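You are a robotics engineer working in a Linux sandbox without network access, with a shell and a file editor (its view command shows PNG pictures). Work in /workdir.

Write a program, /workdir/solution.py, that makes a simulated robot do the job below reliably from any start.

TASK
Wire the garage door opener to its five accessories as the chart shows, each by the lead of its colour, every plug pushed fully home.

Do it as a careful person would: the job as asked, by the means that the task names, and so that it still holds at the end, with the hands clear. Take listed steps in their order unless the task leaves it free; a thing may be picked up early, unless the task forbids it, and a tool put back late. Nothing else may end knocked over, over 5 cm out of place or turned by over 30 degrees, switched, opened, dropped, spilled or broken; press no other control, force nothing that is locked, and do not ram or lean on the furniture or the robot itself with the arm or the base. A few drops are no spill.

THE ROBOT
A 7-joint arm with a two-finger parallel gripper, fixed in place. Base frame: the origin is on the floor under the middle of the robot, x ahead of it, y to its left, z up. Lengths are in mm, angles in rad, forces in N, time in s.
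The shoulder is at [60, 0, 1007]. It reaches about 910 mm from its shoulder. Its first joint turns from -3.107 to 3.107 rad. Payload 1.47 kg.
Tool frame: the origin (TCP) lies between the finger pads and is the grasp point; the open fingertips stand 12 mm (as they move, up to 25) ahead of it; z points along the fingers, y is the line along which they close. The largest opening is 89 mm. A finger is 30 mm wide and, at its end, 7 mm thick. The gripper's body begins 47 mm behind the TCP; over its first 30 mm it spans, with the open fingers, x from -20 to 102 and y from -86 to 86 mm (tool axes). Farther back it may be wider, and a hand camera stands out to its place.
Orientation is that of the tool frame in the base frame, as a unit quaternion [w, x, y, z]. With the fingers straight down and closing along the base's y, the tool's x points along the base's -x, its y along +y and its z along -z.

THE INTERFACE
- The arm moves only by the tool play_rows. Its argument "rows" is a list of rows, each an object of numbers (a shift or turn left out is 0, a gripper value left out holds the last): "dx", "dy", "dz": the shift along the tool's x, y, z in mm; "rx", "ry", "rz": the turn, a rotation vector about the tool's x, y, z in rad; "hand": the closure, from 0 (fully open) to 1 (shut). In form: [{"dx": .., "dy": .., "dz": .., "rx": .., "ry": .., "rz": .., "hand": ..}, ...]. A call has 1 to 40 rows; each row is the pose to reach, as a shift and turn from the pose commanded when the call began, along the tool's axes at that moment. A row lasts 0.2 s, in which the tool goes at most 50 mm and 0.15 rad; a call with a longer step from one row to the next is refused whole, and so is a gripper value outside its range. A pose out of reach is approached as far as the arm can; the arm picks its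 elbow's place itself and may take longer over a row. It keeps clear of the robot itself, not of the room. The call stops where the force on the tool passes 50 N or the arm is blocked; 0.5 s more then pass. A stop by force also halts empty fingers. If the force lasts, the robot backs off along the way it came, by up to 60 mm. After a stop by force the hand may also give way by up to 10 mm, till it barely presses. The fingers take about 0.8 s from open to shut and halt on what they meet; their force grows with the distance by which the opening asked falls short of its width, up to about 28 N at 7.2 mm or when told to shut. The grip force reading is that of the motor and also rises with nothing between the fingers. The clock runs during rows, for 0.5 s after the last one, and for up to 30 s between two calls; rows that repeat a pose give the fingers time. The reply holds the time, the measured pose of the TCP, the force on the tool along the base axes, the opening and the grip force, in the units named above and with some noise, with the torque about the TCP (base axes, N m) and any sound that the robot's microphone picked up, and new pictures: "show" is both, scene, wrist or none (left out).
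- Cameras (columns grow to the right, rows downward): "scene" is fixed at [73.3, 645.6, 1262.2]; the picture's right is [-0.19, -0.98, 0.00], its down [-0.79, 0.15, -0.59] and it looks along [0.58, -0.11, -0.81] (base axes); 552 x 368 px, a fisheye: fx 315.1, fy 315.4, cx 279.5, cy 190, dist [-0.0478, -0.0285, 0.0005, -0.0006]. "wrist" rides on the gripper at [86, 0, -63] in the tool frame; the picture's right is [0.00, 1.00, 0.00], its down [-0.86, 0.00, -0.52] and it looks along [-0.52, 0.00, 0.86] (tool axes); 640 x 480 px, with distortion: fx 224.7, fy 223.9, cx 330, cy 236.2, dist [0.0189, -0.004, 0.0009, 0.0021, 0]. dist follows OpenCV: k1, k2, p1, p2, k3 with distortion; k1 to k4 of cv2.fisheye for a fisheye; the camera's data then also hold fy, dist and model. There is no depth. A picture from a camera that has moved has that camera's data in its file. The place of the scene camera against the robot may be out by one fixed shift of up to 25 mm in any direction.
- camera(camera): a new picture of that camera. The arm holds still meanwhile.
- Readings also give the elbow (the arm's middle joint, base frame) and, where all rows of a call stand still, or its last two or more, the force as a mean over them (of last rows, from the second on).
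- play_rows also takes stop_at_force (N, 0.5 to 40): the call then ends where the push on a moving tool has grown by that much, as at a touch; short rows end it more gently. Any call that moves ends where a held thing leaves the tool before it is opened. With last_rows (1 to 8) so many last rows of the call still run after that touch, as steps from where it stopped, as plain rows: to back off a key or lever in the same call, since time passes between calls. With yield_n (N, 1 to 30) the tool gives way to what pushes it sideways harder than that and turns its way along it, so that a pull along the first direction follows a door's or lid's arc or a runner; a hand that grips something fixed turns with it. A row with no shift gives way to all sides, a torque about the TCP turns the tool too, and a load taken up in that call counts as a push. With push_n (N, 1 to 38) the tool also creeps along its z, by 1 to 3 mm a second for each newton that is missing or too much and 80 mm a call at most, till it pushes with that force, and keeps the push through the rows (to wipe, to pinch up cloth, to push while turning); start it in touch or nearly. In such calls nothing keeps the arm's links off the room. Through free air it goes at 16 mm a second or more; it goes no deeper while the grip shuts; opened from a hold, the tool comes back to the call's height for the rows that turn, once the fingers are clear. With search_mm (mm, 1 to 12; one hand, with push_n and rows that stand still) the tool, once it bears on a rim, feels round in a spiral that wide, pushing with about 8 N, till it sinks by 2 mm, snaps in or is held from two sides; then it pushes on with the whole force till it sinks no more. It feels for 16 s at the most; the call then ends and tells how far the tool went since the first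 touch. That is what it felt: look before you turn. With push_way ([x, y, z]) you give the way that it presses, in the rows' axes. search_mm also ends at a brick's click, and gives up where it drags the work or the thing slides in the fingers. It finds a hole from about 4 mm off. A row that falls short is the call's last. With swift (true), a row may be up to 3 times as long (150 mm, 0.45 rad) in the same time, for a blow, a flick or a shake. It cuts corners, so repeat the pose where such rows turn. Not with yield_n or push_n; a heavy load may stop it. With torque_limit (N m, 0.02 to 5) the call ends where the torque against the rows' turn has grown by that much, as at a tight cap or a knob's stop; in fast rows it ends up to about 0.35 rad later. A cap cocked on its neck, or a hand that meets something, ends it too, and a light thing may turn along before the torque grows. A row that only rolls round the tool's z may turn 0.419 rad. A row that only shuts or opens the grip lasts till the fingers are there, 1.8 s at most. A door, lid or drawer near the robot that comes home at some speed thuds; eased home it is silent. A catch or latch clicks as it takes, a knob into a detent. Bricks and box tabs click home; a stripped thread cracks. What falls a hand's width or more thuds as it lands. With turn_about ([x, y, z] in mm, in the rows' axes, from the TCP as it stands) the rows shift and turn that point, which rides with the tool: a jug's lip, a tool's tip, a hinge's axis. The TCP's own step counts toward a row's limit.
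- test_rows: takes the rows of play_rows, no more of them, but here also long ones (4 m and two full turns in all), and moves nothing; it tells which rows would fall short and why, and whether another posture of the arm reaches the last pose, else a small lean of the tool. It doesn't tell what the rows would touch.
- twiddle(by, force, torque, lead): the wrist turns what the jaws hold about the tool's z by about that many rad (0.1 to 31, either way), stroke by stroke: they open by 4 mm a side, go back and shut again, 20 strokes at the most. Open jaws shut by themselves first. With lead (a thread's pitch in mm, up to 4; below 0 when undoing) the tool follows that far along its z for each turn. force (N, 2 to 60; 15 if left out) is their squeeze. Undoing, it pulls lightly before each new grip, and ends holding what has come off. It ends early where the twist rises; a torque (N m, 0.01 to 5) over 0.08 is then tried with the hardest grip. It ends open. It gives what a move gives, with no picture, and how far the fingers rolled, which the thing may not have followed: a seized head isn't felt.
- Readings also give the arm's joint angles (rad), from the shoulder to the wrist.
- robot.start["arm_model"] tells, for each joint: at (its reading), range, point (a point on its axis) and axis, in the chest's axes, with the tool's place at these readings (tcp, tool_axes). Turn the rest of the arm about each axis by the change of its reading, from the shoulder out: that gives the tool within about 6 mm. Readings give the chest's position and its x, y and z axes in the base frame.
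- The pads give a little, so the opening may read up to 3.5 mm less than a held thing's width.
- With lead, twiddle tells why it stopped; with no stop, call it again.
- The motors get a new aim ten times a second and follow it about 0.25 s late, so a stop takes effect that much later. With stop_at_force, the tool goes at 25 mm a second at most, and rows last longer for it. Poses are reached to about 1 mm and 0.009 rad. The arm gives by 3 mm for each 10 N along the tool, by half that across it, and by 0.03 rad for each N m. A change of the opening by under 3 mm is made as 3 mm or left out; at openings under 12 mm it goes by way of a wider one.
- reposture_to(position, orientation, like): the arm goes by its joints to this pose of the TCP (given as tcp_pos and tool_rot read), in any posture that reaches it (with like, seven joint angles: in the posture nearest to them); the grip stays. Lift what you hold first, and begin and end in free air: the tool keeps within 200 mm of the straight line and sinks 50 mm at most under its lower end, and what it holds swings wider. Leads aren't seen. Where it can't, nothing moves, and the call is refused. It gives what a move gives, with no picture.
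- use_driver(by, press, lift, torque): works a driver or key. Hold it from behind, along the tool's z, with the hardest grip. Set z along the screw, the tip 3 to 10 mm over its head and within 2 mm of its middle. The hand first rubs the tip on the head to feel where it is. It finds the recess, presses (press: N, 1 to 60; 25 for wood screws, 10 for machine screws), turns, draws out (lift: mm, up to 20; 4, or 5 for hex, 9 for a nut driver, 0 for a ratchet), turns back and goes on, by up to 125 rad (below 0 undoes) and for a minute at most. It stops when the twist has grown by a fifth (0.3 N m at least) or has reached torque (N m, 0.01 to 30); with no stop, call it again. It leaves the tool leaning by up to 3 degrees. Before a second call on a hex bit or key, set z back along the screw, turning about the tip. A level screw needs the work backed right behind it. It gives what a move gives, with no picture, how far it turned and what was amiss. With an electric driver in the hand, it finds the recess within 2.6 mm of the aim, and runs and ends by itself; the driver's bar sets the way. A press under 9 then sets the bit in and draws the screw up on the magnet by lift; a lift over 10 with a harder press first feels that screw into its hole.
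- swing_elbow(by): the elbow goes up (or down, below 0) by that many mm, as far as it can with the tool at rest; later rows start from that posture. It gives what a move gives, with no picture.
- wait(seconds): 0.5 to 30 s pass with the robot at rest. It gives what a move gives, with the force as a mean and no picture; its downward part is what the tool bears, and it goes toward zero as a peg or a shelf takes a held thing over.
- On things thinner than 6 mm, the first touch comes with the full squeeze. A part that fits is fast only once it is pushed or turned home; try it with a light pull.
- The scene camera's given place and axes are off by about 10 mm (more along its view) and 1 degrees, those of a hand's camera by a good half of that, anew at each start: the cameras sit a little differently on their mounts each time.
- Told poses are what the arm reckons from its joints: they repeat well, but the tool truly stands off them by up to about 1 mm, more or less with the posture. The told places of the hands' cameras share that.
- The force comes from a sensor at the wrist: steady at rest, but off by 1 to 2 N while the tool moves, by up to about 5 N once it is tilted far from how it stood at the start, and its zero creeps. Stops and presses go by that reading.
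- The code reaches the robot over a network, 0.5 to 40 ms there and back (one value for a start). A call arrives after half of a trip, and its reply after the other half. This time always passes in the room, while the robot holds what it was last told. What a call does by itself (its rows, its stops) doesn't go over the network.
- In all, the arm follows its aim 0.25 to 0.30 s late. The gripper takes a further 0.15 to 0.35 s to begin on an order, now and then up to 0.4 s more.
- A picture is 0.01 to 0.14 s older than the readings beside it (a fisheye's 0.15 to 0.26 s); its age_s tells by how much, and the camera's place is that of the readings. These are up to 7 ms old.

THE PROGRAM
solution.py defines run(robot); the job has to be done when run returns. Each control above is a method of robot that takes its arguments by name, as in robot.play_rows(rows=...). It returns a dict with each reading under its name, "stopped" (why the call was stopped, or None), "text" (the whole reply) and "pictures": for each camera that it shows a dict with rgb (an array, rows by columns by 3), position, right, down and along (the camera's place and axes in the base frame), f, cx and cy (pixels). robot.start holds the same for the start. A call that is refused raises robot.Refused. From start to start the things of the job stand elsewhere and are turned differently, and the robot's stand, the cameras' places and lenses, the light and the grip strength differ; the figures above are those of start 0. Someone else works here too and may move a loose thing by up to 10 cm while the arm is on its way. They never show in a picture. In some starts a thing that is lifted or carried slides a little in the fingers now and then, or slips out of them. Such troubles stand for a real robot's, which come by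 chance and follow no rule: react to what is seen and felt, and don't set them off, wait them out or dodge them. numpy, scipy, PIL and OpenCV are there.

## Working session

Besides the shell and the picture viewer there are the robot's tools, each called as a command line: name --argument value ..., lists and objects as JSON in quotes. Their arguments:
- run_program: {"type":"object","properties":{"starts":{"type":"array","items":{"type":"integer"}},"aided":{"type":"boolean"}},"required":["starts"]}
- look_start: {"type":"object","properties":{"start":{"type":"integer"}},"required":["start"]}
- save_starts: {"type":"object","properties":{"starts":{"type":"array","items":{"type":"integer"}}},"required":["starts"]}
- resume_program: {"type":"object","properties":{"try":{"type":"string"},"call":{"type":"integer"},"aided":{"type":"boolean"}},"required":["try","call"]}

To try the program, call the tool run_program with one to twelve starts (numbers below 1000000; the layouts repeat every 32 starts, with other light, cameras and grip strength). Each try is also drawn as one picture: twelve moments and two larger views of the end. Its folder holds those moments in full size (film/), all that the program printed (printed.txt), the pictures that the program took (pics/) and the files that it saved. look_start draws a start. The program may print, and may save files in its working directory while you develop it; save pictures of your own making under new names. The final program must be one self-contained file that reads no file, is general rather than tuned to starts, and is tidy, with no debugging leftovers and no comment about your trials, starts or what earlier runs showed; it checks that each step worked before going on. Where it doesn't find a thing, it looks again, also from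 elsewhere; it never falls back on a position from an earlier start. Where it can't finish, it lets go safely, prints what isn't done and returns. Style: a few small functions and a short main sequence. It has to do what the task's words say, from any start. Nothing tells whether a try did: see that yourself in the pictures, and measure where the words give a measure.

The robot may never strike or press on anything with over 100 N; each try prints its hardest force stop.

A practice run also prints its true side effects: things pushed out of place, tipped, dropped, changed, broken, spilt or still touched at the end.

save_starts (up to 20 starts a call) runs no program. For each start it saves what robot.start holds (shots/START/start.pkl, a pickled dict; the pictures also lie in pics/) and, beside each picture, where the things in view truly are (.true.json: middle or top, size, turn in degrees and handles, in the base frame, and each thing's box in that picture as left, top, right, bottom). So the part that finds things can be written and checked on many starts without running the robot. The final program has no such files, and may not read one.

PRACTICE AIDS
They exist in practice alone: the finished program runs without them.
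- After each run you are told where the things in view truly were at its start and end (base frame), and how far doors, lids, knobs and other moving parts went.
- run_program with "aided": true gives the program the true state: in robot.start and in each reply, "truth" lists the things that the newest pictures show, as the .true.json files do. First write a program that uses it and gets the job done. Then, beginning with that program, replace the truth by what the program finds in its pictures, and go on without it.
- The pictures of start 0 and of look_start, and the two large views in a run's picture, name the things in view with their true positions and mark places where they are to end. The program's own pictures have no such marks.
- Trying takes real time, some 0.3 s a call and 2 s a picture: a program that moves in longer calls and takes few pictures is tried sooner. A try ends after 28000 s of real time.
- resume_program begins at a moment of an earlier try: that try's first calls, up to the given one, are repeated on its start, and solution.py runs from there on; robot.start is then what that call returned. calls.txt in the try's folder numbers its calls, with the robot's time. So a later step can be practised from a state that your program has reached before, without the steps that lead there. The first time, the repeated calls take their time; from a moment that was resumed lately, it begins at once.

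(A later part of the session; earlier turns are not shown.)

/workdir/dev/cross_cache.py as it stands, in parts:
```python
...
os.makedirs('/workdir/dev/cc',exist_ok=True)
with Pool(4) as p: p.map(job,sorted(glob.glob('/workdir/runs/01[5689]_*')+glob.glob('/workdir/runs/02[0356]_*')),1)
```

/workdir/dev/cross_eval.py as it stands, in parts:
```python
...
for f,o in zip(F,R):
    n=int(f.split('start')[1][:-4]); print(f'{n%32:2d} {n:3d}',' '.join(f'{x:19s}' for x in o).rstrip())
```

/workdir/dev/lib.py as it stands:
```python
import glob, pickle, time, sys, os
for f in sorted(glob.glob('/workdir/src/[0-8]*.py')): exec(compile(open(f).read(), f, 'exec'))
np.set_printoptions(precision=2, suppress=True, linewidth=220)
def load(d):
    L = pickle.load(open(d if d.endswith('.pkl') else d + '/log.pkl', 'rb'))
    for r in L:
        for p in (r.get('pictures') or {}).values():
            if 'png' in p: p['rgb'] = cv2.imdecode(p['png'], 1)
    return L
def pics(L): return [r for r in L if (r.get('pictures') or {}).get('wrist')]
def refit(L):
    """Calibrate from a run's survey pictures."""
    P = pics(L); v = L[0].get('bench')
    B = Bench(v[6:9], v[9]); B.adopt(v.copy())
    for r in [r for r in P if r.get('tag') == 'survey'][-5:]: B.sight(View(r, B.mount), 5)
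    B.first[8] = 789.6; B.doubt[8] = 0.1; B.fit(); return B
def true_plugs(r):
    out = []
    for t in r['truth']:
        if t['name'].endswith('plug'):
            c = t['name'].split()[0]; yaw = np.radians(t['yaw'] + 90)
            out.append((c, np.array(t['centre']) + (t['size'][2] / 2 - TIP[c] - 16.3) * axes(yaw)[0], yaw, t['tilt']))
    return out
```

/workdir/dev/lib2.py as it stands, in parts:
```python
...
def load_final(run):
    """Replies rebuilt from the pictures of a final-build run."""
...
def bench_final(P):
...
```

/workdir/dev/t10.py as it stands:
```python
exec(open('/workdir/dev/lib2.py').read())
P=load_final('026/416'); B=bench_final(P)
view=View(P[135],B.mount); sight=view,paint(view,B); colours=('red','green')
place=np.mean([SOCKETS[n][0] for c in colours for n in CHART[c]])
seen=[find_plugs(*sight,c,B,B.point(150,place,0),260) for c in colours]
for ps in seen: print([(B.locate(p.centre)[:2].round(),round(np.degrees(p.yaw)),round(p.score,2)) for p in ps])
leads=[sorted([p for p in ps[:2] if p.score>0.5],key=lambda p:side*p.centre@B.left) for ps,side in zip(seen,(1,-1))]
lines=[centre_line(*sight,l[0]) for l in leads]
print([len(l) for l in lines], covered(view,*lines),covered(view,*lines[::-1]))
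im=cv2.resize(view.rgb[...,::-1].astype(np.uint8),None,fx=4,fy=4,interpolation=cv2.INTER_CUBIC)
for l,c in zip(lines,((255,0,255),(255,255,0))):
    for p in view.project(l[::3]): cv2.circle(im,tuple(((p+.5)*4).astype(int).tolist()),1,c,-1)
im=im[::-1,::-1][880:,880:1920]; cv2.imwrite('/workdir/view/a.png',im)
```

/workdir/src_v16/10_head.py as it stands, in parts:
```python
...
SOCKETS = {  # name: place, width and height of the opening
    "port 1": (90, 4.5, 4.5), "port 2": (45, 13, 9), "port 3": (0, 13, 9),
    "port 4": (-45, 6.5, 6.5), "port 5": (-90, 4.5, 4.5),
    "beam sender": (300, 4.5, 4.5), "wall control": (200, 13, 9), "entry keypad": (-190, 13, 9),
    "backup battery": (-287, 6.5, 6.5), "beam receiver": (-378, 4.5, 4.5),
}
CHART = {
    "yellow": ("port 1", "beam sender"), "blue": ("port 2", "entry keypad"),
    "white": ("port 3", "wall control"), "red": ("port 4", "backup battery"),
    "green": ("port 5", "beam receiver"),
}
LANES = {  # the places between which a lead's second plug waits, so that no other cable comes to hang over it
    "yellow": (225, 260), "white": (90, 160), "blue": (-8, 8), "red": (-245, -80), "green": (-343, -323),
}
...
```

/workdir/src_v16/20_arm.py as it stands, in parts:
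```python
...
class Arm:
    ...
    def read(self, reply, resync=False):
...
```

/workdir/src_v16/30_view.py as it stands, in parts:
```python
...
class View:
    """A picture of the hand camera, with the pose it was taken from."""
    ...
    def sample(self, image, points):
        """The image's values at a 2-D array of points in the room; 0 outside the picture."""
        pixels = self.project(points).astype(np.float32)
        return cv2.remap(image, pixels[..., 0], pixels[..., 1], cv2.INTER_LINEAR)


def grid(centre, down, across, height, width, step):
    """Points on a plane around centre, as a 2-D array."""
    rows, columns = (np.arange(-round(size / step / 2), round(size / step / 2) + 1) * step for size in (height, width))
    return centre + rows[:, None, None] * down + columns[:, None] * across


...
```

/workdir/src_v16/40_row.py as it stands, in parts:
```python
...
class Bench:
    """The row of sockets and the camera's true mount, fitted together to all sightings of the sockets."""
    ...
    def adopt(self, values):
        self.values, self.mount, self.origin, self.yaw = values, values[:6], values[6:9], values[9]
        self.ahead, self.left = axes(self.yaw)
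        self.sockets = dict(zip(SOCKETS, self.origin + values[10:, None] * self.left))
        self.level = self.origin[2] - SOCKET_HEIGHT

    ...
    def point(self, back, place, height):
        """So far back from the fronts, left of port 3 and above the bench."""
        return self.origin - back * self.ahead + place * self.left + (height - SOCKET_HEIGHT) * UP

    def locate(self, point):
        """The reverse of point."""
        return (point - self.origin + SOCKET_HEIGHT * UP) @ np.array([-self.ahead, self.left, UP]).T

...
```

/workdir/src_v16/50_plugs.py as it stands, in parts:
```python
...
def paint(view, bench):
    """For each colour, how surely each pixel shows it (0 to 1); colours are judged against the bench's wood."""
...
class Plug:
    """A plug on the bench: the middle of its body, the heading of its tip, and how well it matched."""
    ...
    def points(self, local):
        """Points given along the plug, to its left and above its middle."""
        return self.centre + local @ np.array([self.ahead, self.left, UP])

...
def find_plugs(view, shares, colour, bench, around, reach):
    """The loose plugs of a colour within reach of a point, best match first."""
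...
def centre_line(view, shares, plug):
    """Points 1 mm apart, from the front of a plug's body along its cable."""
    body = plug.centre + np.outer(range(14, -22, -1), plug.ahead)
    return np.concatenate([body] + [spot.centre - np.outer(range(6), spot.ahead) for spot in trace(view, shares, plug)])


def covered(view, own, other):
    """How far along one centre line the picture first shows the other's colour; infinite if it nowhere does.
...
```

```bash
cd /workdir && sed -n 561,1143p solution.py
```

```text
    Fingers that come down with a skew turn the thing in line with them as they shut.
    """

    def __init__(self, bench, thing, tilt, skew=0.0, behind=GRIP_BACK):
        self.bench, self.tilt, self.skew = bench, tilt, skew
        self.rotation, self.opening = attitude(thing.yaw + skew, tilt), OPENING + 35 * abs(np.sin(skew))
        spot = thing.centre - behind * axes(thing.yaw + skew)[0]
        self.position = np.r_[spot[:2], bench.level + finger_drop(self.rotation) + 1]
        self.pose = self.position, self.rotation

    def clears_devices(self, shift=0):
        fingers, body = (self.bench.locate(self.position + shift + corners @ self.rotation.T)[:, 0]
                         for corners in hand_corners(self.opening))
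        return fingers.min() > 12 and body.min() > 6

    def clutter(self, sights, depth, shift=0):
        """The area that all sights show as cable in the fingers' way, down to a depth below the TCP."""
        half, down = self.opening / 2, np.arange(-30, depth + 1, 3.0)
        across, sides = np.arange(-17, 18, 2.0), np.arange(-half - 9, half + 10, 2.0)
        local = np.stack(np.meshgrid(across, sides, down, indexing="ij"), -1).reshape(1, -1, 3)
        points, under = self.position + shift + local @ self.rotation.T, abs(local[..., 1]) > half - 2
        taken = [view.sample(others, points) + under * view.sample(own, points) for view, others, own in sights]
        return (np.min(taken, 0) > 0.5).reshape(-1, len(down)).any(1).sum() * 4.0


def obstacles(view, shares, plug):
    """Where a picture shows cables other than the plug's own, and where it shows its own cable."""
    around = outside(view, plug)
    masks = {colour: shares[colour] * (around if colour in ("white", plug.colour) else 1) for colour in CHART}
    own = masks.pop(plug.colour)
    return view, sum(masks.values()), own


def choose_entry(sights, plug, grip):
    """The shift from the grip to the nearest place where the fingers can come down beside other cables."""
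    sights = [obstacles(*sight, plug) for sight in sights]
    shifts = [x * plug.ahead + y * plug.left for x in range(-80, 61, 10) for y in (0, -25, 25, -40, 40, -55, 55)]

    def cost(shift):
        return (max(grip.clutter(sights, 15, shift) - 12, 0) + 0.3 * np.linalg.norm(shift)
                + 15 * (abs(shift @ plug.left) > 1) + 10 * shift.any())
    return min((shift for shift in shifts if not shift.any() or grip.clears_devices(shift)), key=cost)


def clear_spot(sight, bench, plug, lane):
    """Where to lay a plug down: in the lane, near by and away from cables."""
    view, others, own = obstacles(*sight, plug)
    spots = [Plug(plug.colour, bench.point(back, place, THICK / 2), bench.yaw)
             for back in range(90, 151, 10) for place in np.linspace(lane[0] + 5, lane[1] - 5, 9)]

    def cost(spot):
        footprint = spot.points(strip(-44, 32, np.arange(-26, 27, 2.0), -2))
        return 4 * view.sample(others + 0.5 * own, footprint).sum() + 0.5 * spot.distance(plug)
    return min(spots, key=cost)


def touch_down(arm, position):
    """Come down at a grip's position till the fingertips touch; returns the height of what they touched."""
    axis = arm.aim[1][:, 2]
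    if arm.move(position + 8 * UP, via=[(position - 65 * axis, arm.aim[1])], step=10, stop_at_force=6):
        arm.move(position - 6 * UP, step=1.5, stop_at_force=3)
    touched = arm.position[2] - finger_drop(arm.rotation)
    arm.settle(np.r_[position[:2], arm.position[2] + 1], arm.aim[1])
    return touched


def take(arm, bench, plug, grip, entry):
    """Shut the fingers on a plug, pushing cables aside on the way from the entry. Tells whether they hold it."""
    position, rotation = grip.pose
    arm.move(position + entry - 90 * rotation[:, 2], rotation, opening=grip.opening)
    if abs(entry @ plug.left) > 1:
        over = position + (THICK + 1) * UP
        arm.move(over + entry, via=[(position + entry - 65 * rotation[:, 2], rotation)], step=10, stop_at_force=6)
        arm.move(position, via=[(over, rotation)], step=5, stop_at_force=5)
    else:
        touched = touch_down(arm, position + entry)
        if touched - bench.level > 8:
            return False
        if entry.any():
            arm.move(np.r_[position[:2], arm.aim[0][2]], step=5, stop_at_force=6)
    arm.move(opening=0, rest=1)
    if arm.width > THICK + 1.2:  # a cable lies beside the plug: grip above it
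        arm.move(opening=grip.opening + 4, rest=1)
        arm.move(np.r_[arm.aim[0][:2], position[2] + 5.5], rest=1)
        arm.move(opening=0, rest=1)
    return abs(arm.width - THICK) < 1.2


def let_go(arm, bench):
    """Open and rise clear. A cable that catches on a finger is given slack, so that it can slip off."""
    arm.move(opening=max(OPENING, arm.width + 6), rest=1)
    for limit in (5, 5, 10, 20, 40):
        away = arm.aim[0] - 60 * arm.aim[1][:, 2], arm.aim[1]
        arm.move(*raised(away, bench.level + 200), via=[away], step=20, stop_at_force=limit)
        if arm.reply["stopped"] is None:
            break
        if np.linalg.norm(arm.force) > 1.5:
            arm.move(arm.position + 35 * arm.force / np.linalg.norm(arm.force), step=10, stop_at_force=5)


def route(bench, start, held, target, tilt, height):
    """Poses that carry a held plug up to a height, across and down to the target."""
    rotation = attitude(target.yaw, tilt)
    end = target.centre - rotation @ held
    top = bench.level + height - (rotation @ held)[2]
    lifted = np.r_[start[0][:2], top] - max(0, 75 - bench.locate(start[0])[0]) * bench.ahead
    return [(lifted, start[1]), (np.r_[end[:2], top], rotation), (end, rotation)]


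def carry(arm, poses):
    """Tells whether the plug got there, unhindered and still in the fingers."""
    *via, end = poses
    return arm.move(*end, via=via, step=15, stop_at_force=8) and abs(arm.width - THICK) < 2


def lay_down(arm, bench, held, spot, tilt, height):
    """Carry the held plug over a spot, lower it till it bears on something, and let go."""
    above = Plug(spot.colour, spot.centre + 12 * UP, spot.yaw)
    carry(arm, route(bench, arm.aim, held, above, tilt, height))
    if arm.width > 3:
        floor = bench.level + finger_drop(arm.rotation) + 1
        arm.move(np.r_[arm.aim[0][:2], floor], step=3, stop_at_force=3)
    let_go(arm, bench)


def tug(arm, bench, sight, plug, lane):
    """Draw a plug that is hard to grip into the open by its cable. Tells whether the fingers got the cable.

    The cable is turned toward the devices meanwhile, so that the plug doesn't swing out over the bench's edge.
    """
    sights, options = [obstacles(*sight, plug)], []
    for index, spot in list(enumerate(trace(*sight, plug)))[3:29]:
        swing = np.clip(wrap(bench.yaw - spot.yaw), -np.pi / 2, np.pi / 2)
        for skew in (0, -0.5, 0.5, np.pi, np.pi - 0.5, np.pi + 0.5):
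            grip, heading = Grip(bench, spot, 0.0, skew, behind=0), wrap(spot.yaw + skew + swing / 2 - bench.yaw)
            if grip.clears_devices():
                awkward = 4 * abs(index - 7) + 30 * abs(np.sin(skew)) + 20 * (abs(heading) + abs(swing) / 2)
                options.append((grip.clutter(sights, 24) + awkward, grip, attitude(spot.yaw + skew + swing)))
    for _, grip, turned in sorted(options, key=lambda option: option[0])[:24:3]:
        position, rotation = grip.pose
        back, place, height = bench.locate(position)
        back, place = np.clip(back, 110, 170), place + np.clip(np.clip(place, *lane) - place, -70, 70)
        poses = [(position + 20 * UP, rotation), (bench.point(back, place, height + 20), turned),
                 (bench.point(back + 55, place, height + 6), turned)]
        if arm.prepare([(position + 100 * UP, rotation), grip.pose, *poses], bench.level + CLEAR):
            arm.move(opening=grip.opening)
            touch_down(arm, position)
            arm.move(opening=0, rest=1)
            holding = 1 < arm.width < 7
            if holding:
                arm.move(*poses[-1], via=poses[:-1], step=8, stop_at_force=5)
            let_go(arm, bench)
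            return holding
    return False


# ---- Pushing a plug home ----

class Mating:
    """Pushes a plug into a socket by feel; held is the middle of the plug's body in the tool frame."""

    def __init__(self, arm, bench, socket, held, gap):
        self.arm, self.socket, self.held = arm, socket, held
        self.frame, self.rotation = np.array([bench.ahead, bench.left, UP]), arm.aim[1]
        self.tare, self.mark = arm.force, len(arm.sounds)
        arm.settle(socket - (gap + BODY / 2) * bench.ahead - self.rotation @ held, self.rotation)
        self.lag = arm.aim[0] - arm.position

    @property
    def gap(self):
        """From the plug's body to the front, as long as the plug doesn't slide in the fingers."""
        return (self.socket - self.arm.position - self.arm.rotation @ self.held) @ self.frame[0] - BODY / 2

    @property
    def offset(self):
        """From the plug's middle to the socket's axis."""
        return np.linalg.norm(self.frame[1:] @ (self.socket - self.arm.position - self.arm.rotation @ self.held))

    @property
    def push(self):
        """The force on the plug: ahead, to the left and up."""
        return self.frame @ (self.tare - self.arm.force)

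    @property
    def snapped(self):
        return self.arm.sounds[self.mark:][-1:] == ["snap"]

    def shift(self, ahead, left=0.0, up=0.0):
        self.arm.move(self.arm.aim[0] + [ahead, left, up] @ self.frame, step=1.5, rest=2)

    def advance(self, force, gap, past_snap=False):
        """Go in till the plug snaps or this force or gap is reached. Side loads would jam it, so they go first."""
        waited = False
        for _ in range(30):
            ahead, *aside = self.push
            if self.snapped and not past_snap or ahead > force or self.gap < gap:
                break
            waited = ahead > 8 and np.linalg.norm(aside) > 2.5 and not waited
            self.shift(0 if waited else 5 if ahead < 2 else 2.5, *np.clip(aside, -5, 5) * -0.3)

    def ease(self):
        self.arm.move(self.arm.position + self.lag, self.rotation, step=3, rest=2)

    def search(self):
        """Feel for the hole from its rim, then set the tool straight again about the plug's front."""
        self.ease()
        self.arm.move(rest=2, push_n=10, search_mm=6, push_way=(self.rotation.T @ self.frame[0]).tolist())
        self.arm.aim = self.arm.position, self.arm.rotation
        front = self.held + self.rotation.T @ self.frame[0] * BODY / 2
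        self.arm.move(self.arm.position + (self.arm.rotation - self.rotation) @ front, self.rotation, rest=2)

    def caught(self):
        """Whether the tip is in the hole: it then resists a shift to either side."""
        self.ease()
        self.shift(0, 2.5)
        left = self.push[1]
        self.shift(0, -5)
        right = self.push[1]
        self.shift(0, 2.5)
        return left - right > 2.2

    def finish(self):
        """A plug snaps a little short of home, so push on firmly; then take the load off. Tells whether it snapped."""
        if self.snapped:
            self.advance(np.clip(self.push[0] + 4, 22, 36), min(self.gap - 1, -3), past_snap=True)
        self.ease()
        return self.snapped


def press_pose(bench, socket):
    """The pose that has the fingertips' leading edge a little behind a plug that sits loosely in this socket."""
    rotation = attitude(bench.yaw, TILT)
    return socket - (BODY + 15) * bench.ahead - 2 * UP - rotation @ FINGER_EDGE, rotation


def press(arm, bench, socket, state):
    """Push a plug that sits in its socket home from behind, with the fingers round its sleeve. Returns its new state.

    A loose plug has to snap. One that has snapped before only has to stand firm, with no gap.
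    """
    position, rotation = press_pose(bench, socket)
    held = FINGER_EDGE + rotation.T @ (BODY / 2 * bench.ahead + 2 * UP)
    if not any(arm.move(position, rotation, opening=OPENING, step=10, stop_at_force=6) for _ in range(2)):
        return LOOSE
    arm.move(opening=SLEEVE, rest=2)
    mating = Mating(arm, bench, socket, held, 15)
    mating.advance(39, -3)
    firm = mating.push[0] > 20 and mating.gap < 0.3
    return HOME if mating.finish() or firm and state == HOME else LOOSE


def rear_rise(view, bench, centre):
    """How much higher than expected the lower rear edge of a held plug shows against the bright bench."""
    rises, sides = np.arange(14, -12, -0.25), np.linspace(3.5, 6, 6)
    column = centre - BODY / 2 * bench.ahead + (rises[:, None, None] - THICK / 2) * UP
    left, right = (np.median(view.sample(view.grey, column + side * sides[:, None] * bench.left), 1)
                   for side in (1, -1))
    light = np.minimum(left, right)
    bright = (light > np.median(light[:14]) + 0.35) & (rises < 12)
    return rises[bright.argmax()] - 2.8 if bright.any() else 0.0


def level_plug(arm, bench, view, held):
    """Tilt the tool if the held plug points down. Returns its middle in the tool frame; None if it sits badly."""
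    centre = arm.aim[0] + arm.aim[1] @ held
    rise = rear_rise(view, bench, view.tcp + view.tool @ held)
    if rise > 2.5:
        pitch = min(0.05 * rise, 0.4)
        held, rotation = held + arm.aim[1].T @ UP * pitch * BODY / 2, arm.aim[1] @ turn([0, -pitch, 0])
        arm.move(centre - rotation @ held, rotation, step=10, rest=2, stop_at_force=8)
    return None if rise < -6 or arm.stopped else held


def insert(arm, bench, name, held):
    """Push the plug that is held before a socket into it. Returns its state there, or None if it didn't go in."""
    socket, tip = bench.sockets[name], TIP[COLOURS[name]]
    view = arm.look(bench.mount)
    hole = find_hole(view, name, socket, bench.yaw, 3)
    if hole is not None:
        socket = socket + (hole - socket) @ bench.left * bench.left
    held = level_plug(arm, bench, view, held)
    if held is None:
        return None
    mating = Mating(arm, bench, socket, held, tip + 3)
    mating.advance(11, tip - 3)
    mating.advance(2, 6)
    if not mating.snapped and mating.push[0] < 1.5:  # it has met nothing, so it has slid back in the fingers
        return None
    if not mating.snapped and mating.gap > tip - 3:
        mating.search()
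        if not mating.snapped and (mating.offset > 3.5 or mating.gap > tip - 2 and not mating.caught()):
            return None
    mating.advance(36, -3)
    snapped = mating.finish()
    if snapped and mating.gap < 1.7:
        return HOME
    if not snapped and not mating.caught():
        return None
    arm.move(opening=OPENING, rest=1)  # out of the grip, a cocked plug comes straight
    state = press(arm, bench, socket, LOOSE)
    return HOME if snapped else state


# ---- Picking plugs up ----

def look_down(arm, bench, back, place):
    """A sight of the bench from above: the view and its colours."""
    position = arm.kinematics.nearer(bench.point(back, place, 220), 600)
    arm.prepare([(position, attitude(bench.yaw, -0.15))], bench.level + CLEAR)
    view = arm.look(bench.mount)
    return view, paint(view, bench)


def feel_bench(arm, bench):
    """Touch the bench where it is bare, to learn its height."""
    view, shares = look_down(arm, bench, 120, 0)
    spots = [Plug(None, bench.point(back, place, 0), bench.yaw)
             for back in range(80, 201, 20) for place in range(-120, 161, 20)]
    footprint = strip(-40, 30, range(-34, 35, 2), 0)
    spot = max(spots, key=lambda spot: view.sample(shares["wood"], spot.points(footprint)).sum())
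    grip = Grip(bench, spot, TILT)
    if arm.prepare([raised(grip.pose, bench.level + 100), grip.pose], bench.level + CLEAR):
        for _ in range(2):
            bench.feel(touch_down(arm, Grip(bench, spot, TILT).position))
        arm.move(*raised(arm.aim, bench.level + CLEAR))


def overview(arm, bench, colour, filled, shuffle):
    """Look from place after place till all loose plugs of a colour show. Returns the best sight and its plugs."""
    seated = [seated_plug(bench, name) for name in CHART[colour] if name in filled]
    middle, count, found = np.mean([SOCKETS[name][0] for name in CHART[colour]]), 2 - len(seated), []
    for back, side in np.roll([(60, 0), (170, 0), (100, 170), (100, -170), (200, 90), (200, -90)], shuffle, 0):
        view, shares = look_down(arm, bench, back, middle + side)
        for plug in seated:
            shares[colour] *= outside(view, plug)
        plugs = find_plugs(view, shares, colour, bench, bench.point(back + 60, middle + side, 0), 260)
        found.append(((view, shares), [plug for plug in plugs if plug.score > 0.42][:count]))
        if sum(plug.score > 0.55 for plug in plugs) >= count:
            break
    return max(found, key=lambda option: sum(plug.score for plug in option[1]))


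def approach(arm, bench, plug, target, height):
    """Go above a plug in a posture that also reaches the target. Returns the grip that allows it, or None."""
    toward = np.copysign(1, wrap(bench.yaw - plug.yaw))
    for skew, tilt in itertools.product((0, 0.3, 0.6, -0.3), (TILT, 0.4)):
        grip = Grip(bench, plug, tilt, skew * toward)
        above = grip.position + 100 * UP - max(0, 60 - bench.locate(grip.position)[0]) * bench.ahead, grip.rotation
        poses = route(bench, grip.pose, grip.rotation.T @ (plug.centre - grip.position), target, tilt, height)
        poses.append((poses[-1][0] + STANDOFF * bench.ahead, poses[-1][1]))
        if grip.clears_devices() and arm.prepare([above, grip.pose, *poses], bench.level + CLEAR):
            return grip
    return None


def look_closely(arm, bench, plug):
    """The sight from above a plug, and the plug as it shows there; None if it has gone."""
    view = arm.look(bench.mount)
    shares = paint(view, bench)
    seen = find_plugs(view, shares, plug.colour, bench, plug.centre, 12)
    seen = [near for near in seen if near.ahead @ plug.ahead > 0.95]
    if seen and seen[0].score > min(0.6, plug.score):
        return (view, shares), seen[0]
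    own = shares[plug.colour]
    return (view, shares), plug if refine(view, own, own - shares["wood"], plug).score > 0.1 else None


def pick(arm, bench, sight, plug, target, height):
    """Grip a plug for carrying it to the target. Returns its middle in the tool frame and the grip, or None."""
    grip = approach(arm, bench, plug, target, height)
    close, plug = look_closely(arm, bench, plug) if grip else (None, None)
    if plug is None:
        return None
    grip = Grip(bench, plug, grip.tilt, grip.skew)
    entry = choose_entry([sight, close], plug, grip)
    if not take(arm, bench, plug, grip, entry):
        let_go(arm, bench)
        return None
    held = arm.rotation.T @ (np.r_[plug.centre[:2], bench.level + THICK / 2] - arm.position) * [1, 0, 1]
    if entry.any() and abs(entry @ plug.left) < 1:  # back out from under the cable that the fingers have pushed along
        arm.move(arm.aim[0] + entry + UP, step=5, stop_at_force=6)
    return held, grip


def park(arm, bench, sight, plug, spot, height=35):
    """Carry a plug at this height to a spot and lay it down. Tells whether it could be gripped."""
    hold = pick(arm, bench, sight, plug, spot, height)
    if hold:
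        lay_down(arm, bench, hold[0], spot, hold[1].tilt, height)
    return bool(hold)


# ---- Parting hooked leads ----

def find_crossings(arm, bench, colours):
    """For each of two leads, the left one first: its plugs, first the one next to the other lead; and how far from
    that plug it passes under the other lead."""
    place = np.mean([SOCKETS[name][0] for colour in colours for name in CHART[colour]])
    for back, aside in ((120, 0), (140, 70), (140, -70)):
        sight = look_down(arm, bench, back, place + aside)
        seen = [find_plugs(*sight, colour, bench, bench.point(150, place, 0), 260)[:2] for colour in colours]
        leads = [sorted([plug for plug in plugs if plug.score > 0.5], key=lambda plug: side * plug.centre @ bench.left)
                 for plugs, side in zip(seen, (1, -1))]
        if min(map(len, leads)) == 2:
            lines = [centre_line(*sight, lead[0]) for lead in leads]
            return leads, (covered(sight[0], *lines), covered(sight[0], *lines[::-1]))
    return leads, (np.inf, np.inf)


def between(bench, plugs):
    """A spot between a lead's two plugs: ahead of them where there is room, else behind them."""
    middle, ahead = np.mean([(plug.centre, plug.ahead) for plug in plugs], 0)
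    centre = middle + 50 * ahead * (1 if bench.locate(middle)[0] > 115 else -1)
    return centre, np.arctan2(ahead[1], ahead[0])


def unhook(arm, bench, colours):
    """Part two leads if each lies on the other: the near plug of each goes in between the other's plugs and back."""
    leads, depths = find_crossings(arm, bench, colours)
    if np.inf in depths:
        return
    hook = leads if depths[0] > depths[1] else leads[::-1]  # first the lead that is on top near the plugs
    outward = [(lead[0], Plug(lead[0].colour, *between(bench, other))) for lead, other in zip(hook, hook[::-1])]
    for expected, spot in outward + [move[::-1] for move in outward]:
        spot = Plug(spot.colour, spot.centre - max(0, 65 - bench.locate(spot.centre)[0]) * bench.ahead, spot.yaw)
        for _ in range(2):
            sight = look_down(arm, bench, 120, bench.locate(expected.centre)[1])
            plugs = find_plugs(*sight, expected.colour, bench, expected.centre, 36)
            plugs = [plug for plug in plugs if plug.score > 0.42]
            if plugs and park(arm, bench, sight, min(plugs, key=expected.distance), spot, 50):
                break
        else:
            return


# ---- Wiring and checking ----

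def connect(arm, bench, sight, plug, name, filled):
    """One attempt to bring a plug home in a socket; if that fails, it is laid down. Tells whether it went in."""
    second = any(socket in filled for socket in CHART[plug.colour])
    height = 110 if second else 75
    target = Plug(plug.colour, bench.sockets[name] - (STANDOFF + BODY / 2) * bench.ahead, bench.yaw)
    hold = pick(arm, bench, sight, plug, target, height)
    if hold is None:
        return False
    held, grip = hold
    poses = route(bench, arm.aim, held, target, grip.tilt, height)
    if abs(grip.skew) < 0.5 and carry(arm, poses):  # more skew than that shifts the plug in the fingers
        state = insert(arm, bench, name, held)
        if state:
            filled[name] = state
            let_go(arm, bench)
            if state == LOOSE:
                check(arm, bench, name, filled)
            return name in filled
        arm.move(*poses[-1], step=10, stop_at_force=30)
    if arm.width < 3:
        let_go(arm, bench)
    else:
        place = bench.locate(plug.centre)[1]
        lane = LANES[plug.colour] if second else (place - 30, place + 30)
        lay_down(arm, bench, held, clear_spot(sight, bench, plug, lane), grip.tilt, height)
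    return False


def fill(arm, bench, name, filled):
    """Plug one end of a lead into a socket, and leave its other end in its lane. filled maps sockets to states.

    Of two loose plugs, the one on the socket's side goes in; a spare that lies before the socket is parked first.
    """
    colour, place, parkings, misses, shuffle = COLOURS[name], SOCKETS[name][0], 0, 0, 0
    lane, side = LANES[colour], np.sign(sum(place - SOCKETS[socket][0] for socket in CHART[colour]))
    for _ in range(12):
        if all(socket in filled for socket in CHART[colour]) or name in filled and parkings > 3:
            return
        sight, plugs = overview(arm, bench, colour, filled, shuffle)
        if not plugs:
            return
        outward = side * sum(plug.left for plug in plugs)
        plugs.sort(key=lambda plug: -plug.centre @ outward)
        spare = bench.locate(plugs[-1].centre)[1]
        if name in filled and lane[0] - 6 < spare < lane[1] + 6:
            return
        parking = name in filled or len(plugs) == 2 and abs(spare - place) < 36 and parkings < 3
        plug = plugs[-1 if parking else 0]
        parkings += parking
        if misses == 2:
            shuffle += not tug(arm, bench, sight, plug, lane)
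            misses = 0
        elif (park(arm, bench, sight, plug, clear_spot(sight, bench, plug, lane)) if parking
              else connect(arm, bench, sight, plug, name, filled)):
            misses = 0
        else:
            misses += 1


def inspect(arm, bench, name):
    """The gap between the front and the body of the plug that shows in a socket; None if there is none."""
    home, position = seated_plug(bench, name), arm.kinematics.nearer(bench.point(45, SOCKETS[name][0], 170), 690)
    arm.prepare([(position, attitude(bench.yaw, 0.1))], bench.level + CLEAR)
    view = arm.look(bench.mount)
    shares = paint(view, bench)
    plug = refine(view, shares[home.colour], shares[home.colour] - shares["wood"], home)
    gap, aside, _ = bench.locate(plug.centre) - bench.locate(home.centre)
    return gap if plug.score > 0.4 and abs(aside) < 7 and gap < 20 else None


def withdraw(arm, bench, name):
    """Pull a plug out of its socket and lay it down. The grip is low, as such a plug may hang by its tip."""
    sight = look_down(arm, bench, 60, SOCKETS[name][0])
    plug = Plug(COLOURS[name], bench.point(BODY / 2 + 3, SOCKETS[name][0], THICK / 2), bench.yaw)
    grip, spot = Grip(bench, plug, TILT), clear_spot(sight, bench, plug, LANES[plug.colour])
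    held, position = grip.rotation.T @ (plug.centre - grip.position), grip.position + (SOCKET_HEIGHT - THICK) * UP
    poses = [(position + shift, grip.rotation) for shift in (90 * UP - 20 * bench.ahead, 0, -STANDOFF * bench.ahead)]
    if arm.prepare(poses + route(bench, poses[-1], held, spot, TILT, 60), bench.level + CLEAR):
        arm.move(*poses[1], opening=OPENING, step=10, stop_at_force=6)
        arm.move(opening=0, rest=1)
        if abs(arm.width - THICK) < 2.5 and arm.move(*poses[2], step=4, stop_at_force=40):
            lay_down(arm, bench, held, spot, TILT, 60)
        else:
            let_go(arm, bench)


def secure(arm, bench, name, state):
    """Press the plug in a socket home; if it won't go, take it out again. Returns the state that the pressing left."""
    position, rotation = press_pose(bench, bench.sockets[name])
    poses = [(position + 90 * UP - 20 * bench.ahead, rotation), (position + 15 * bench.ahead, rotation)]
    for _ in range(2):
        if arm.prepare(poses, bench.level + CLEAR):
            arm.move(opening=OPENING)
            pressed = press(arm, bench, bench.sockets[name], state)
            let_go(arm, bench)
            if pressed == HOME:
                return HOME
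    withdraw(arm, bench, name)
    return LOOSE


def check(arm, bench, name, filled, doubt=False):
    """Look at a socket, secure its plug if that is doubtful, and bring filled up to date."""
    gap = inspect(arm, bench, name)
    if gap is not None and (doubt or gap > 3.3 or filled.get(name) != HOME):
        filled[name] = secure(arm, bench, name, filled.get(name))
        gap = inspect(arm, bench, name)
    if gap is None:
        filled.pop(name, None)


def wire(arm, bench, filled):
    """Part hooked leads, then go through all sockets and check them, till all plugs are home."""
    colours = list(LANES)
    for pair in [*zip(colours, colours[1:]), *zip(colours, colours[2:])]:
        unhook(arm, bench, pair)
    _, (_, depth) = find_crossings(arm, bench, ("yellow", "white"))
    if depth < 130:  # a loose lead that lies close behind the white plug would be carried along with it
        fill(arm, bench, "beam sender", filled)
    for _ in range(4):
        for name in ORDER:
            fill(arm, bench, name, filled)
        popped, arm.sounds = "pop" in arm.sounds, []
        for name in sorted(SOCKETS, key=SOCKETS.get):
            check(arm, bench, name, filled, popped)
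        if all(filled.get(name) == HOME for name in SOCKETS) and "pop" not in arm.sounds:
            return


def run(robot):
    arm, bench, filled = Arm(robot), None, {}
    try:
        bench = survey(arm)
        if bench is None:
            print("The opener and its accessories were not found.")
        else:
            arm.move(opening=OPENING)
            feel_bench(arm, bench)
            wire(arm, bench, filled)
    except robot.Refused as refusal:
        print("The robot refused a move:", refusal)
        if bench:
            let_go(arm, bench)
    missing = [f"{name} ({filled.get(name, 'empty')})" for name in SOCKETS if filled.get(name) != HOME]
    print("Not done: " + ", ".join(missing) if missing else "All ten plugs are home.")
```

```bash
cd /workdir && cat dev/lib2.py | head -60; sed -e "s#026/416#032/442#; s#P\[135\]#P[54]#" dev/t10.py > dev/t11.py && OMP_NUM_THREADS=1 timeout 500 python3 dev/t11.py; sed -n 45,70p runs/032_start442/calls.txt | cut -c1-150
```

```text
exec(open('/workdir/dev/lib.py').read())
import json
_REF = None
def load_final(run):
    """Replies rebuilt from the pictures of a final-build run."""
    out = {}
    T = np.column_stack([[0, 1, 0], [-0.8562, 0, -0.5167], [-0.5167, 0, 0.8562]])
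    for f in sorted(glob.glob('/workdir/runs/' + run.replace('/', '_start') + '/pics/*_wrist.png')):
        j = json.load(open(f[:-3] + 'json')); j['rgb'] = cv2.imread(f)[..., ::-1]
        tool = Rotation.from_matrix(np.column_stack([j['right'], j['down'], j['along']]) @ T.T)
        out[int(f.split('/')[-1].split('_')[0])] = dict(pictures=dict(wrist=j), tcp_pos=np.array(j['position']) - tool.apply(CAMERA), tool_rot=np.roll(tool.as_quat(), 1))
    return out
def bench_final(P):
    K = sorted(P)
    for i, k in enumerate(K):
        s, port, yaw = find_opener(View(P[k], np.zeros(6)))
        if s > 0.68: break
    B = Bench(port, yaw); V = [View(P[k], np.zeros(6)) for k in K[i + 1:i + 6]]
    for v in V: B.sight(v, 16); B.fit()
    B.sightings = []
    for v in V: B.sight(v, 3)
    e = B.fit(); B.feel(740.4); print('bench', e, B.origin, np.degrees(B.yaw)); return B
bench 0.07393804379657354 [413.81 483.62 790.4 ] 44.94711779787269
[(array([  53., -187.]), 53, np.float64(0.87)), (array([  60., -136.]), 54, np.float64(0.86)), (array([  57., -237.]), 15, np.float64(-0.08)), (array([  90., -276.]), 19, np.float64(-0.09))]
[(array([  57., -237.]), 16, np.float64(0.65)), (array([  90., -276.]), 18, np.float64(0.62)), (array([  60., -136.]), 54, np.float64(-0.02)), (array([  53., -187.]), 53, np.float64(-0.03))]
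[306, 66] inf inf
45 87.8 s reposture_to
46 88.7 s play_rows
47 89.5 s play_rows
48 90.7 s play_rows
49 92.1 s reposture_to
50 93.0 s play_rows
51 93.8 s play_rows
52 95.0 s play_rows
53 101.9 s reposture_to
54 102.8 s play_rows
55 103.6 s play_rows
56 104.8 s play_rows
57 111.7 s reposture_to
58 112.8 s play_rows
59 113.6 s play_rows
60 115.3 s play_rows
61 122.2 s reposture_to
62 123.3 s play_rows
63 124.0 s play_rows
64 125.8 s play_rows
65 130.1 s reposture_to
66 131.5 s play_rows
67 132.2 s play_rows
68 133.2 s play_rows
69 137.1 s play_rows
70 139.4 s play_rows
```

View /workdir/view/a.png

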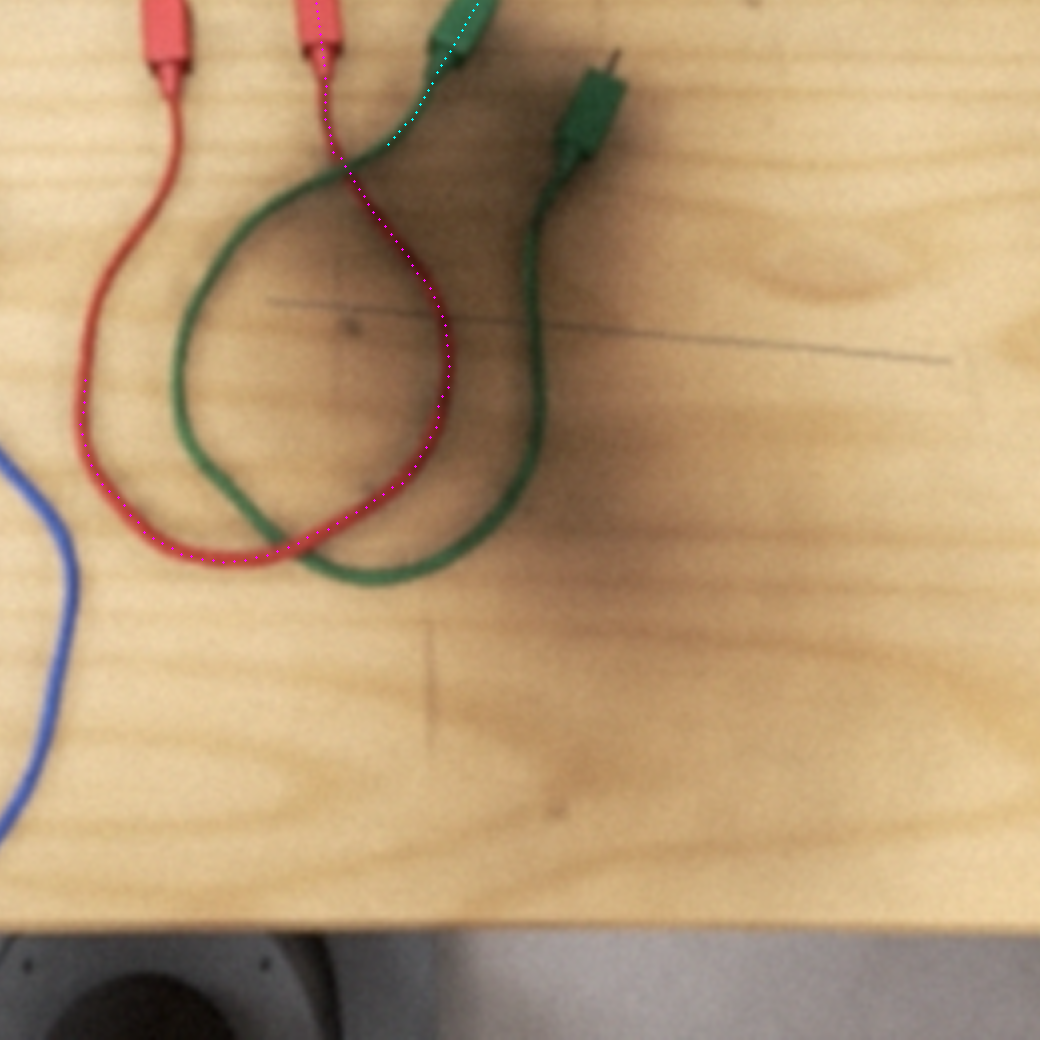

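```bash
cd /workdir && cat > dev/t12.py <<'E'
exec(open('/workdir/dev/lib2.py').read())
P=load_final('032/442'); B=bench_final(P)
view=View(P[54],B.mount); shares=paint(view,B)
light = np.log(cv2.GaussianBlur(view.rgb, (0, 0), 0.7) + 4)
spots = grid(B.point(130, B.locate(view.position)[1], 0), B.ahead, B.left, 220, 400, 4)
wood = view.sample(light, spots).reshape(-1, 3); light -= np.median(wood[wood[:, 1] > 0], 0)
hue = light[..., [0, 2]] - light[..., 1:2]
def px(x,y): return int(479-(y+880)/4+0.5), int(639-(x+880)/4+0.5)
for n,(x,y) in dict(plug=(462,25),plug2=(590,115),c1=(400,133),c2=(370,157),c3=(320,178),c4=(260,212),c5=(180,370),c6=(380,577),c7=(537,380),w=(300,300),w2=(480,200),r=(445,380),r2=(85,400)).items():
    i,j=px(x,y); print(n,hue[i,j].round(2),{k:round(float(v[i,j]),2) for k,v in shares.items() if v[i,j]>0.02})
ev=0.6*shares['green']**0.3+0.4*(1-shares['wood'])
im=cv2.resize(np.uint8(255*ev),None,fx=4,fy=4,interpolation=cv2.INTER_NEAREST)[::-1,::-1][880:1500,880:1600]
cv2.imwrite('/workdir/view/a.png',im)
E
OMP_NUM_THREADS=1 timeout 500 python3 dev/t12.py; ls dev/cc | wc -l; cat dev/lib.py | head -30; nproc
```

```text
bench 0.07393804379657354 [413.81 483.62 790.4 ] 44.94711779787269
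plug [-0.72 -0.07] {'green': 1.0}
plug2 [-0.72 -0.13] {'green': 1.0}
c1 [-0.23 -0.14] {'wood': 0.87, 'yellow': 0.05, 'white': 0.04, 'green': 0.04}
c2 [-0.22 -0.11] {'wood': 0.91, 'white': 0.05, 'green': 0.02}
c3 [-0.27 -0.07] {'wood': 0.74, 'white': 0.13, 'green': 0.11}
c4 [-0.27 -0.11] {'wood': 0.74, 'yellow': 0.03, 'white': 0.08, 'green': 0.15}
c5 [-0.17 -0.09] {'wood': 0.96, 'white': 0.03}
c6 [-0.41 -0.09] {'wood': 0.02, 'green': 0.96}
c7 [-0.24 -0.15] {'wood': 0.85, 'yellow': 0.06, 'white': 0.04, 'green': 0.05}
w [ 0.08 -0.02] {'wood': 1.0}
w2 [ 0.12 -0.09] {'wood': 1.0}
r [0.61 0.  ] {'red': 1.0}
r2 [0.45 0.03] {'wood': 0.13, 'red': 0.87}
96
import glob, pickle, time, sys, os
for f in sorted(glob.glob('/workdir/src/[0-8]*.py')): exec(compile(open(f).read(), f, 'exec'))
np.set_printoptions(precision=2, suppress=True, linewidth=220)
def load(d):
    L = pickle.load(open(d if d.endswith('.pkl') else d + '/log.pkl', 'rb'))
    for r in L:
        for p in (r.get('pictures') or {}).values():
            if 'png' in p: p['rgb'] = cv2.imdecode(p['png'], 1)
    return L
def pics(L): return [r for r in L if (r.get('pictures') or {}).get('wrist')]
def refit(L):
    """Calibrate from a run's survey pictures."""
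    P = pics(L); v = L[0].get('bench')
    B = Bench(v[6:9], v[9]); B.adopt(v.copy())
    for r in [r for r in P if r.get('tag') == 'survey'][-5:]: B.sight(View(r, B.mount), 5)
    B.first[8] = 789.6; B.doubt[8] = 0.1; B.fit(); return B
def true_plugs(r):
    out = []
    for t in r['truth']:
        if t['name'].endswith('plug'):
            c = t['name'].split()[0]; yaw = np.radians(t['yaw'] + 90)
            out.append((c, np.array(t['centre']) + (t['size'][2] / 2 - TIP[c] - 16.3) * axes(yaw)[0], yaw, t['tilt']))
    return out
2
```

View /workdir/view/a.png

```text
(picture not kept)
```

```bash
cd /workdir && sed -i "s#glob.glob('/workdir/runs/02\[0356\]_\*'))#glob.glob('/workdir/runs/02[0356]_*')+glob.glob('/workdir/runs/03[12]_*'))#; s#Pool(4)#Pool(2)#" dev/cross_cache.py && (OMP_NUM_THREADS=1 timeout 560 python3 dev/cross_cache.py | grep -v '^bench' | head); ls dev/cc | wc -l
```

```text
120
```

```bash
cd /workdir && cat > dev/lead_cache.py <<'E'
exec(open('/workdir/dev/lib.py').read())
from multiprocessing import Pool
def job(f):
    o='/workdir/dev/lc/'+os.path.basename(f)
    if os.path.exists(o): return
    v,res=pickle.load(open(f,'rb')); B=Bench(v[6:9],v[9]); B.adopt(v); out={}
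    for colours in res:
        place=np.mean([SOCKETS[n][0] for c in colours for n in CHART[c]])
        view=View(res[colours],B.mount); sight=view,paint(view,B)
        seen=[find_plugs(*sight,c,B,B.point(150,place,0),260)[:2] for c in colours]
        leads=[sorted([p for p in ps if p.score>0.5],key=lambda p:side*p.centre@B.left) for ps,side in zip(seen,(1,-1))]
        out[colours]=[[(p.colour,p.centre,p.yaw,p.score) for p in l] for l in leads]
    pickle.dump(out,open(o,'wb'))
os.makedirs('/workdir/dev/lc',exist_ok=True)
with Pool(2) as p: p.map(job,sorted(glob.glob('/workdir/dev/cc/*.pkl')),1)
E
time OMP_NUM_THREADS=1 timeout 570 python3 dev/lead_cache.py; ls dev/lc | wc -l
```

```text
120
real	1m4.711s
user	2m4.468s
sys	0m1.898s
```

```bash
cd /workdir && cat > dev/trace_eval.py <<'E'
exec(open('/workdir/dev/lib.py').read())
from multiprocessing import Pool
def mk(ev,thr,pen=0.1):
    def trace(view, shares, plug):
        evidence = ev(shares,plug.colour)
        bends = np.array(list(itertools.product(np.linspace(-0.4, 0.4, 9), np.linspace(-0.5, 0.5, 5))))
        arcs = bends[:, :1] + bends[:, 1:] * 0.2 * np.arange(12)
        course = [Plug(plug.colour, plug.points(np.array([-22, 0, -3.5])), plug.yaw)]; low=[]
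        while len(course) < 45:
            yaws = course[-1].yaw + arcs
            rays = course[-1].centre - 2 * np.cumsum(np.stack([np.cos(yaws), np.sin(yaws), 0 * yaws], -1), 1)
            fit = view.sample(evidence, rays).mean(1) - pen * abs(bends).sum(1)
            if fit.max() < thr: break
            course.append(Plug(plug.colour, rays[fit.argmax(), 2], yaws[fit.argmax(), 2]))
        return course
    return trace
old=lambda s,c:0.6*s[c]**0.3+0.4*(1-s['wood'])
V={'old':mk(old,0.25),'t15':mk(old,0.15),'t10':mk(old,0.10),'e2':mk(lambda s,c:0.6*s[c]**0.2+0.4*(1-s['wood']),0.2),
   'e2w':mk(lambda s,c:0.6*s[c]**0.2+0.4*(1-s['wood'])**0.5,0.25)}
if len(sys.argv)>1: exec(open(sys.argv[1]).read())
def job(f):
    global trace
    v,res=pickle.load(open(f,'rb')); B=Bench(v[6:9],v[9]); B.adopt(v); LC=pickle.load(open(f.replace('/cc/','/lc/'),'rb')); out={}
    for colours in res:
        leads=[[Plug(*p) for p in l] for l in LC[colours]]
        if min(map(len,leads))<2: continue
        view=View(res[colours],B.mount); sight=view,paint(view,B)
        for k,t in V.items():
            trace=t
            lines=[centre_line(*sight,l[0]) for l in leads]
            out[colours,k]=(covered(view,*lines),covered(view,*lines[::-1]),len(lines[0]),len(lines[1]))
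    return out
F=sorted(glob.glob('/workdir/dev/cc/*.pkl'),key=lambda d:int(d.split('start')[1][:-4])%32)
with Pool(2) as p: R=p.map(job,F,1)
pickle.dump((F,R),open('/workdir/dev/te.pkl','wb'))
s=lambda x:'-' if x==np.inf else str(x)
for k in V: print(k,'short traces',sum(int(x<280) for o in R for (c,kk),r in o.items() if kk==k for x in r[2:]))
for f,o in zip(F,R):
    n=int(f.split('start')[1][:-4])
    for colours in zip(LANES,list(LANES)[1:]):
        if (colours,'old') not in o: continue
        rs=[o[colours,k] for k in V]
        if len({(r[0]<np.inf,r[1]<np.inf) for r in rs})>1 or min(min(r[2:]) for r in rs)<280:
            print(f'{n%32:2d}',os.path.basename(f)[:-4],colours[0][0]+colours[1][0],' '.join(f'{s(r[0])}/{s(r[1])}[{r[2]},{r[3]}]'.ljust(18) for r in rs))
E
time OMP_NUM_THREADS=1 timeout 570 python3 dev/trace_eval.py | head -70
```

```text
old short traces 17
t15 short traces 12
t10 short traces 11
e2 short traces 8
e2w short traces 8
 5 026_start421 rg -/-[306,72]        -/-[306,306]       -/-[306,306]       -/-[306,306]       -/-[306,306]      
 9 019_start201 yw -/-[114,306]       -/-[114,306]       -/-[120,306]       -/-[306,306]       -/-[306,306]      
 9 026_start425 yw -/-[126,306]       -/-[126,306]       -/-[126,306]       -/-[126,306]       -/-[126,306]      
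 9 016_start137 yw -/-[114,306]       -/-[120,306]       -/-[120,306]       -/-[120,306]       -/-[114,306]      
14 019_start206 yw -/239[156,306]     -/239[156,306]     -/239[156,306]     -/239[156,306]     -/238[156,306]    
14 031_start430 yw -/240[168,306]     -/240[168,306]     -/240[174,306]     -/239[306,306]     -/239[168,306]    
14 015_start142 yw -/241[156,306]     -/241[156,306]     -/241[156,306]     -/242[156,306]     -/240[150,306]    
15 019_start207 rg -/-[306,42]        -/-[306,306]       -/-[306,306]       -/-[306,306]       -/-[306,306]      
15 018_start175 wb -/-[306,306]       -/-[306,306]       -/-[306,306]       -/-[306,306]       305/-[306,306]    
19 031_start435 rg -/-[306,42]        -/-[306,66]        -/-[306,306]       -/-[306,306]       -/-[306,306]      
26 032_start442 rg -/-[306,66]        68/225[306,306]    68/225[306,306]    68/225[306,306]    68/226[306,306]   
27 020_start219 rg -/-[306,180]       -/-[306,186]       -/-[306,186]       -/-[306,306]       -/-[306,306]      
27 023_start219 rg -/-[306,180]       -/-[306,186]       -/-[306,186]       -/-[306,186]       -/-[306,306]      
27 018_start155 rg -/-[306,186]       -/-[306,186]       -/-[306,186]       -/-[306,186]       -/-[306,186]      
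27 032_start443 rg -/-[306,198]       -/-[306,306]       -/-[306,306]       -/-[306,306]       -/-[306,306]      
28 032_start444 rg -/-[306,48]        -/-[306,306]       -/-[306,306]       -/-[306,306]       -/-[306,306]      
30 018_start158 yw -/-[162,306]       -/-[162,306]       -/-[168,306]       -/-[162,306]       -/-[162,306]      
30 032_start446 yw -/-[168,306]       -/-[168,306]       -/-[168,306]       -/-[168,306]       -/-[168,306]      
real	0m36.812s
user	1m10.051s
sys	0m1.889s
```

```bash
cd /workdir && python3 - <<'E'
import pickle,os,collections,numpy as np
F,R=pickle.load(open('dev/te.pkl','rb'))
L=['yellow','white','blue','red','green']
T=collections.defaultdict(list)
for f,o in zip(F,R):
    n=int(f.split('start')[1][:-4])
    for c in zip(L,L[1:]):
        r=o.get((c,'e2'))
        T[n%32,c[0][0]+c[1][0]].append('?' if r is None else 'H' if max(r[:2])<np.inf else 'a' if r[0]<np.inf else 'b' if r[1]<np.inf else '.')
for l in range(32): print(l,'  '.join(k+':'+''.join(T[l,k]).ljust(8) for k in ('yw','wb','br','rg')))
E
```

```text
0 yw:....      wb:HHHH      br:....      rg:HHHH    
1 yw:.....     wb:HHHHH     br:.....     rg:HHHHH   
2 yw:....      wb:....      br:aaaa      rg:....    
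3 yw:....      wb:....      br:bbbb      rg:....    
4 yw:...       wb:...       br:...       rg:...     
5 yw:...       wb:...       br:HHH       rg:...     
6 yw:...       wb:HHH       br:...       rg:...     
7 yw:...       wb:...       br:...       rg:...     
8 yw:...       wb:???       br:...       rg:...     
9 yw:...       wb:...       br:...       rg:...     
10 yw:?..       wb:?..       br:?HH       rg:?..     
11 yw:...       wb:...       br:HHH       rg:...     
12 yw:HHHH      wb:....      br:aaaa      rg:....    
13 yw:aaa       wb:...       br:...       rg:...     
14 yw:bbb       wb:...       br:...       rg:...     
15 yw:.........  wb:.aa.a...a  br:.........  rg:.........
16 yw:HHHH      wb:....      br:HHHH      rg:....    
17 yw:.....     wb:aaaaa     br:.....     rg:.....   
18 yw:...       wb:...       br:...       rg:aaa     
19 yw:aaaa      wb:....      br:aaaa      rg:....    
20 yw:aaa       wb:...       br:bbb       rg:...     
21 yw:...       wb:...       br:...       rg:aaa     
22 yw:..?       wb:aa?       br:..?       rg:..?     
23 yw:bbbbbbb   wb:.......   br:.......   rg:....... 
24 yw:...       wb:...       br:...       rg:...     
25 yw:...       wb:...       br:...       rg:...     
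26 yw:bbb       wb:...       br:...       rg:HHH     
27 yw:aaaa      wb:bbbb      br:....      rg:....    
28 yw:HHHH      wb:....      br:....      rg:....    
29 yw:....      wb:....      br:....      rg:....    
30 yw:...       wb:bbb       br:...       rg:...     
31 yw:HHHH      wb:....      br:aaaa      rg:....    
```

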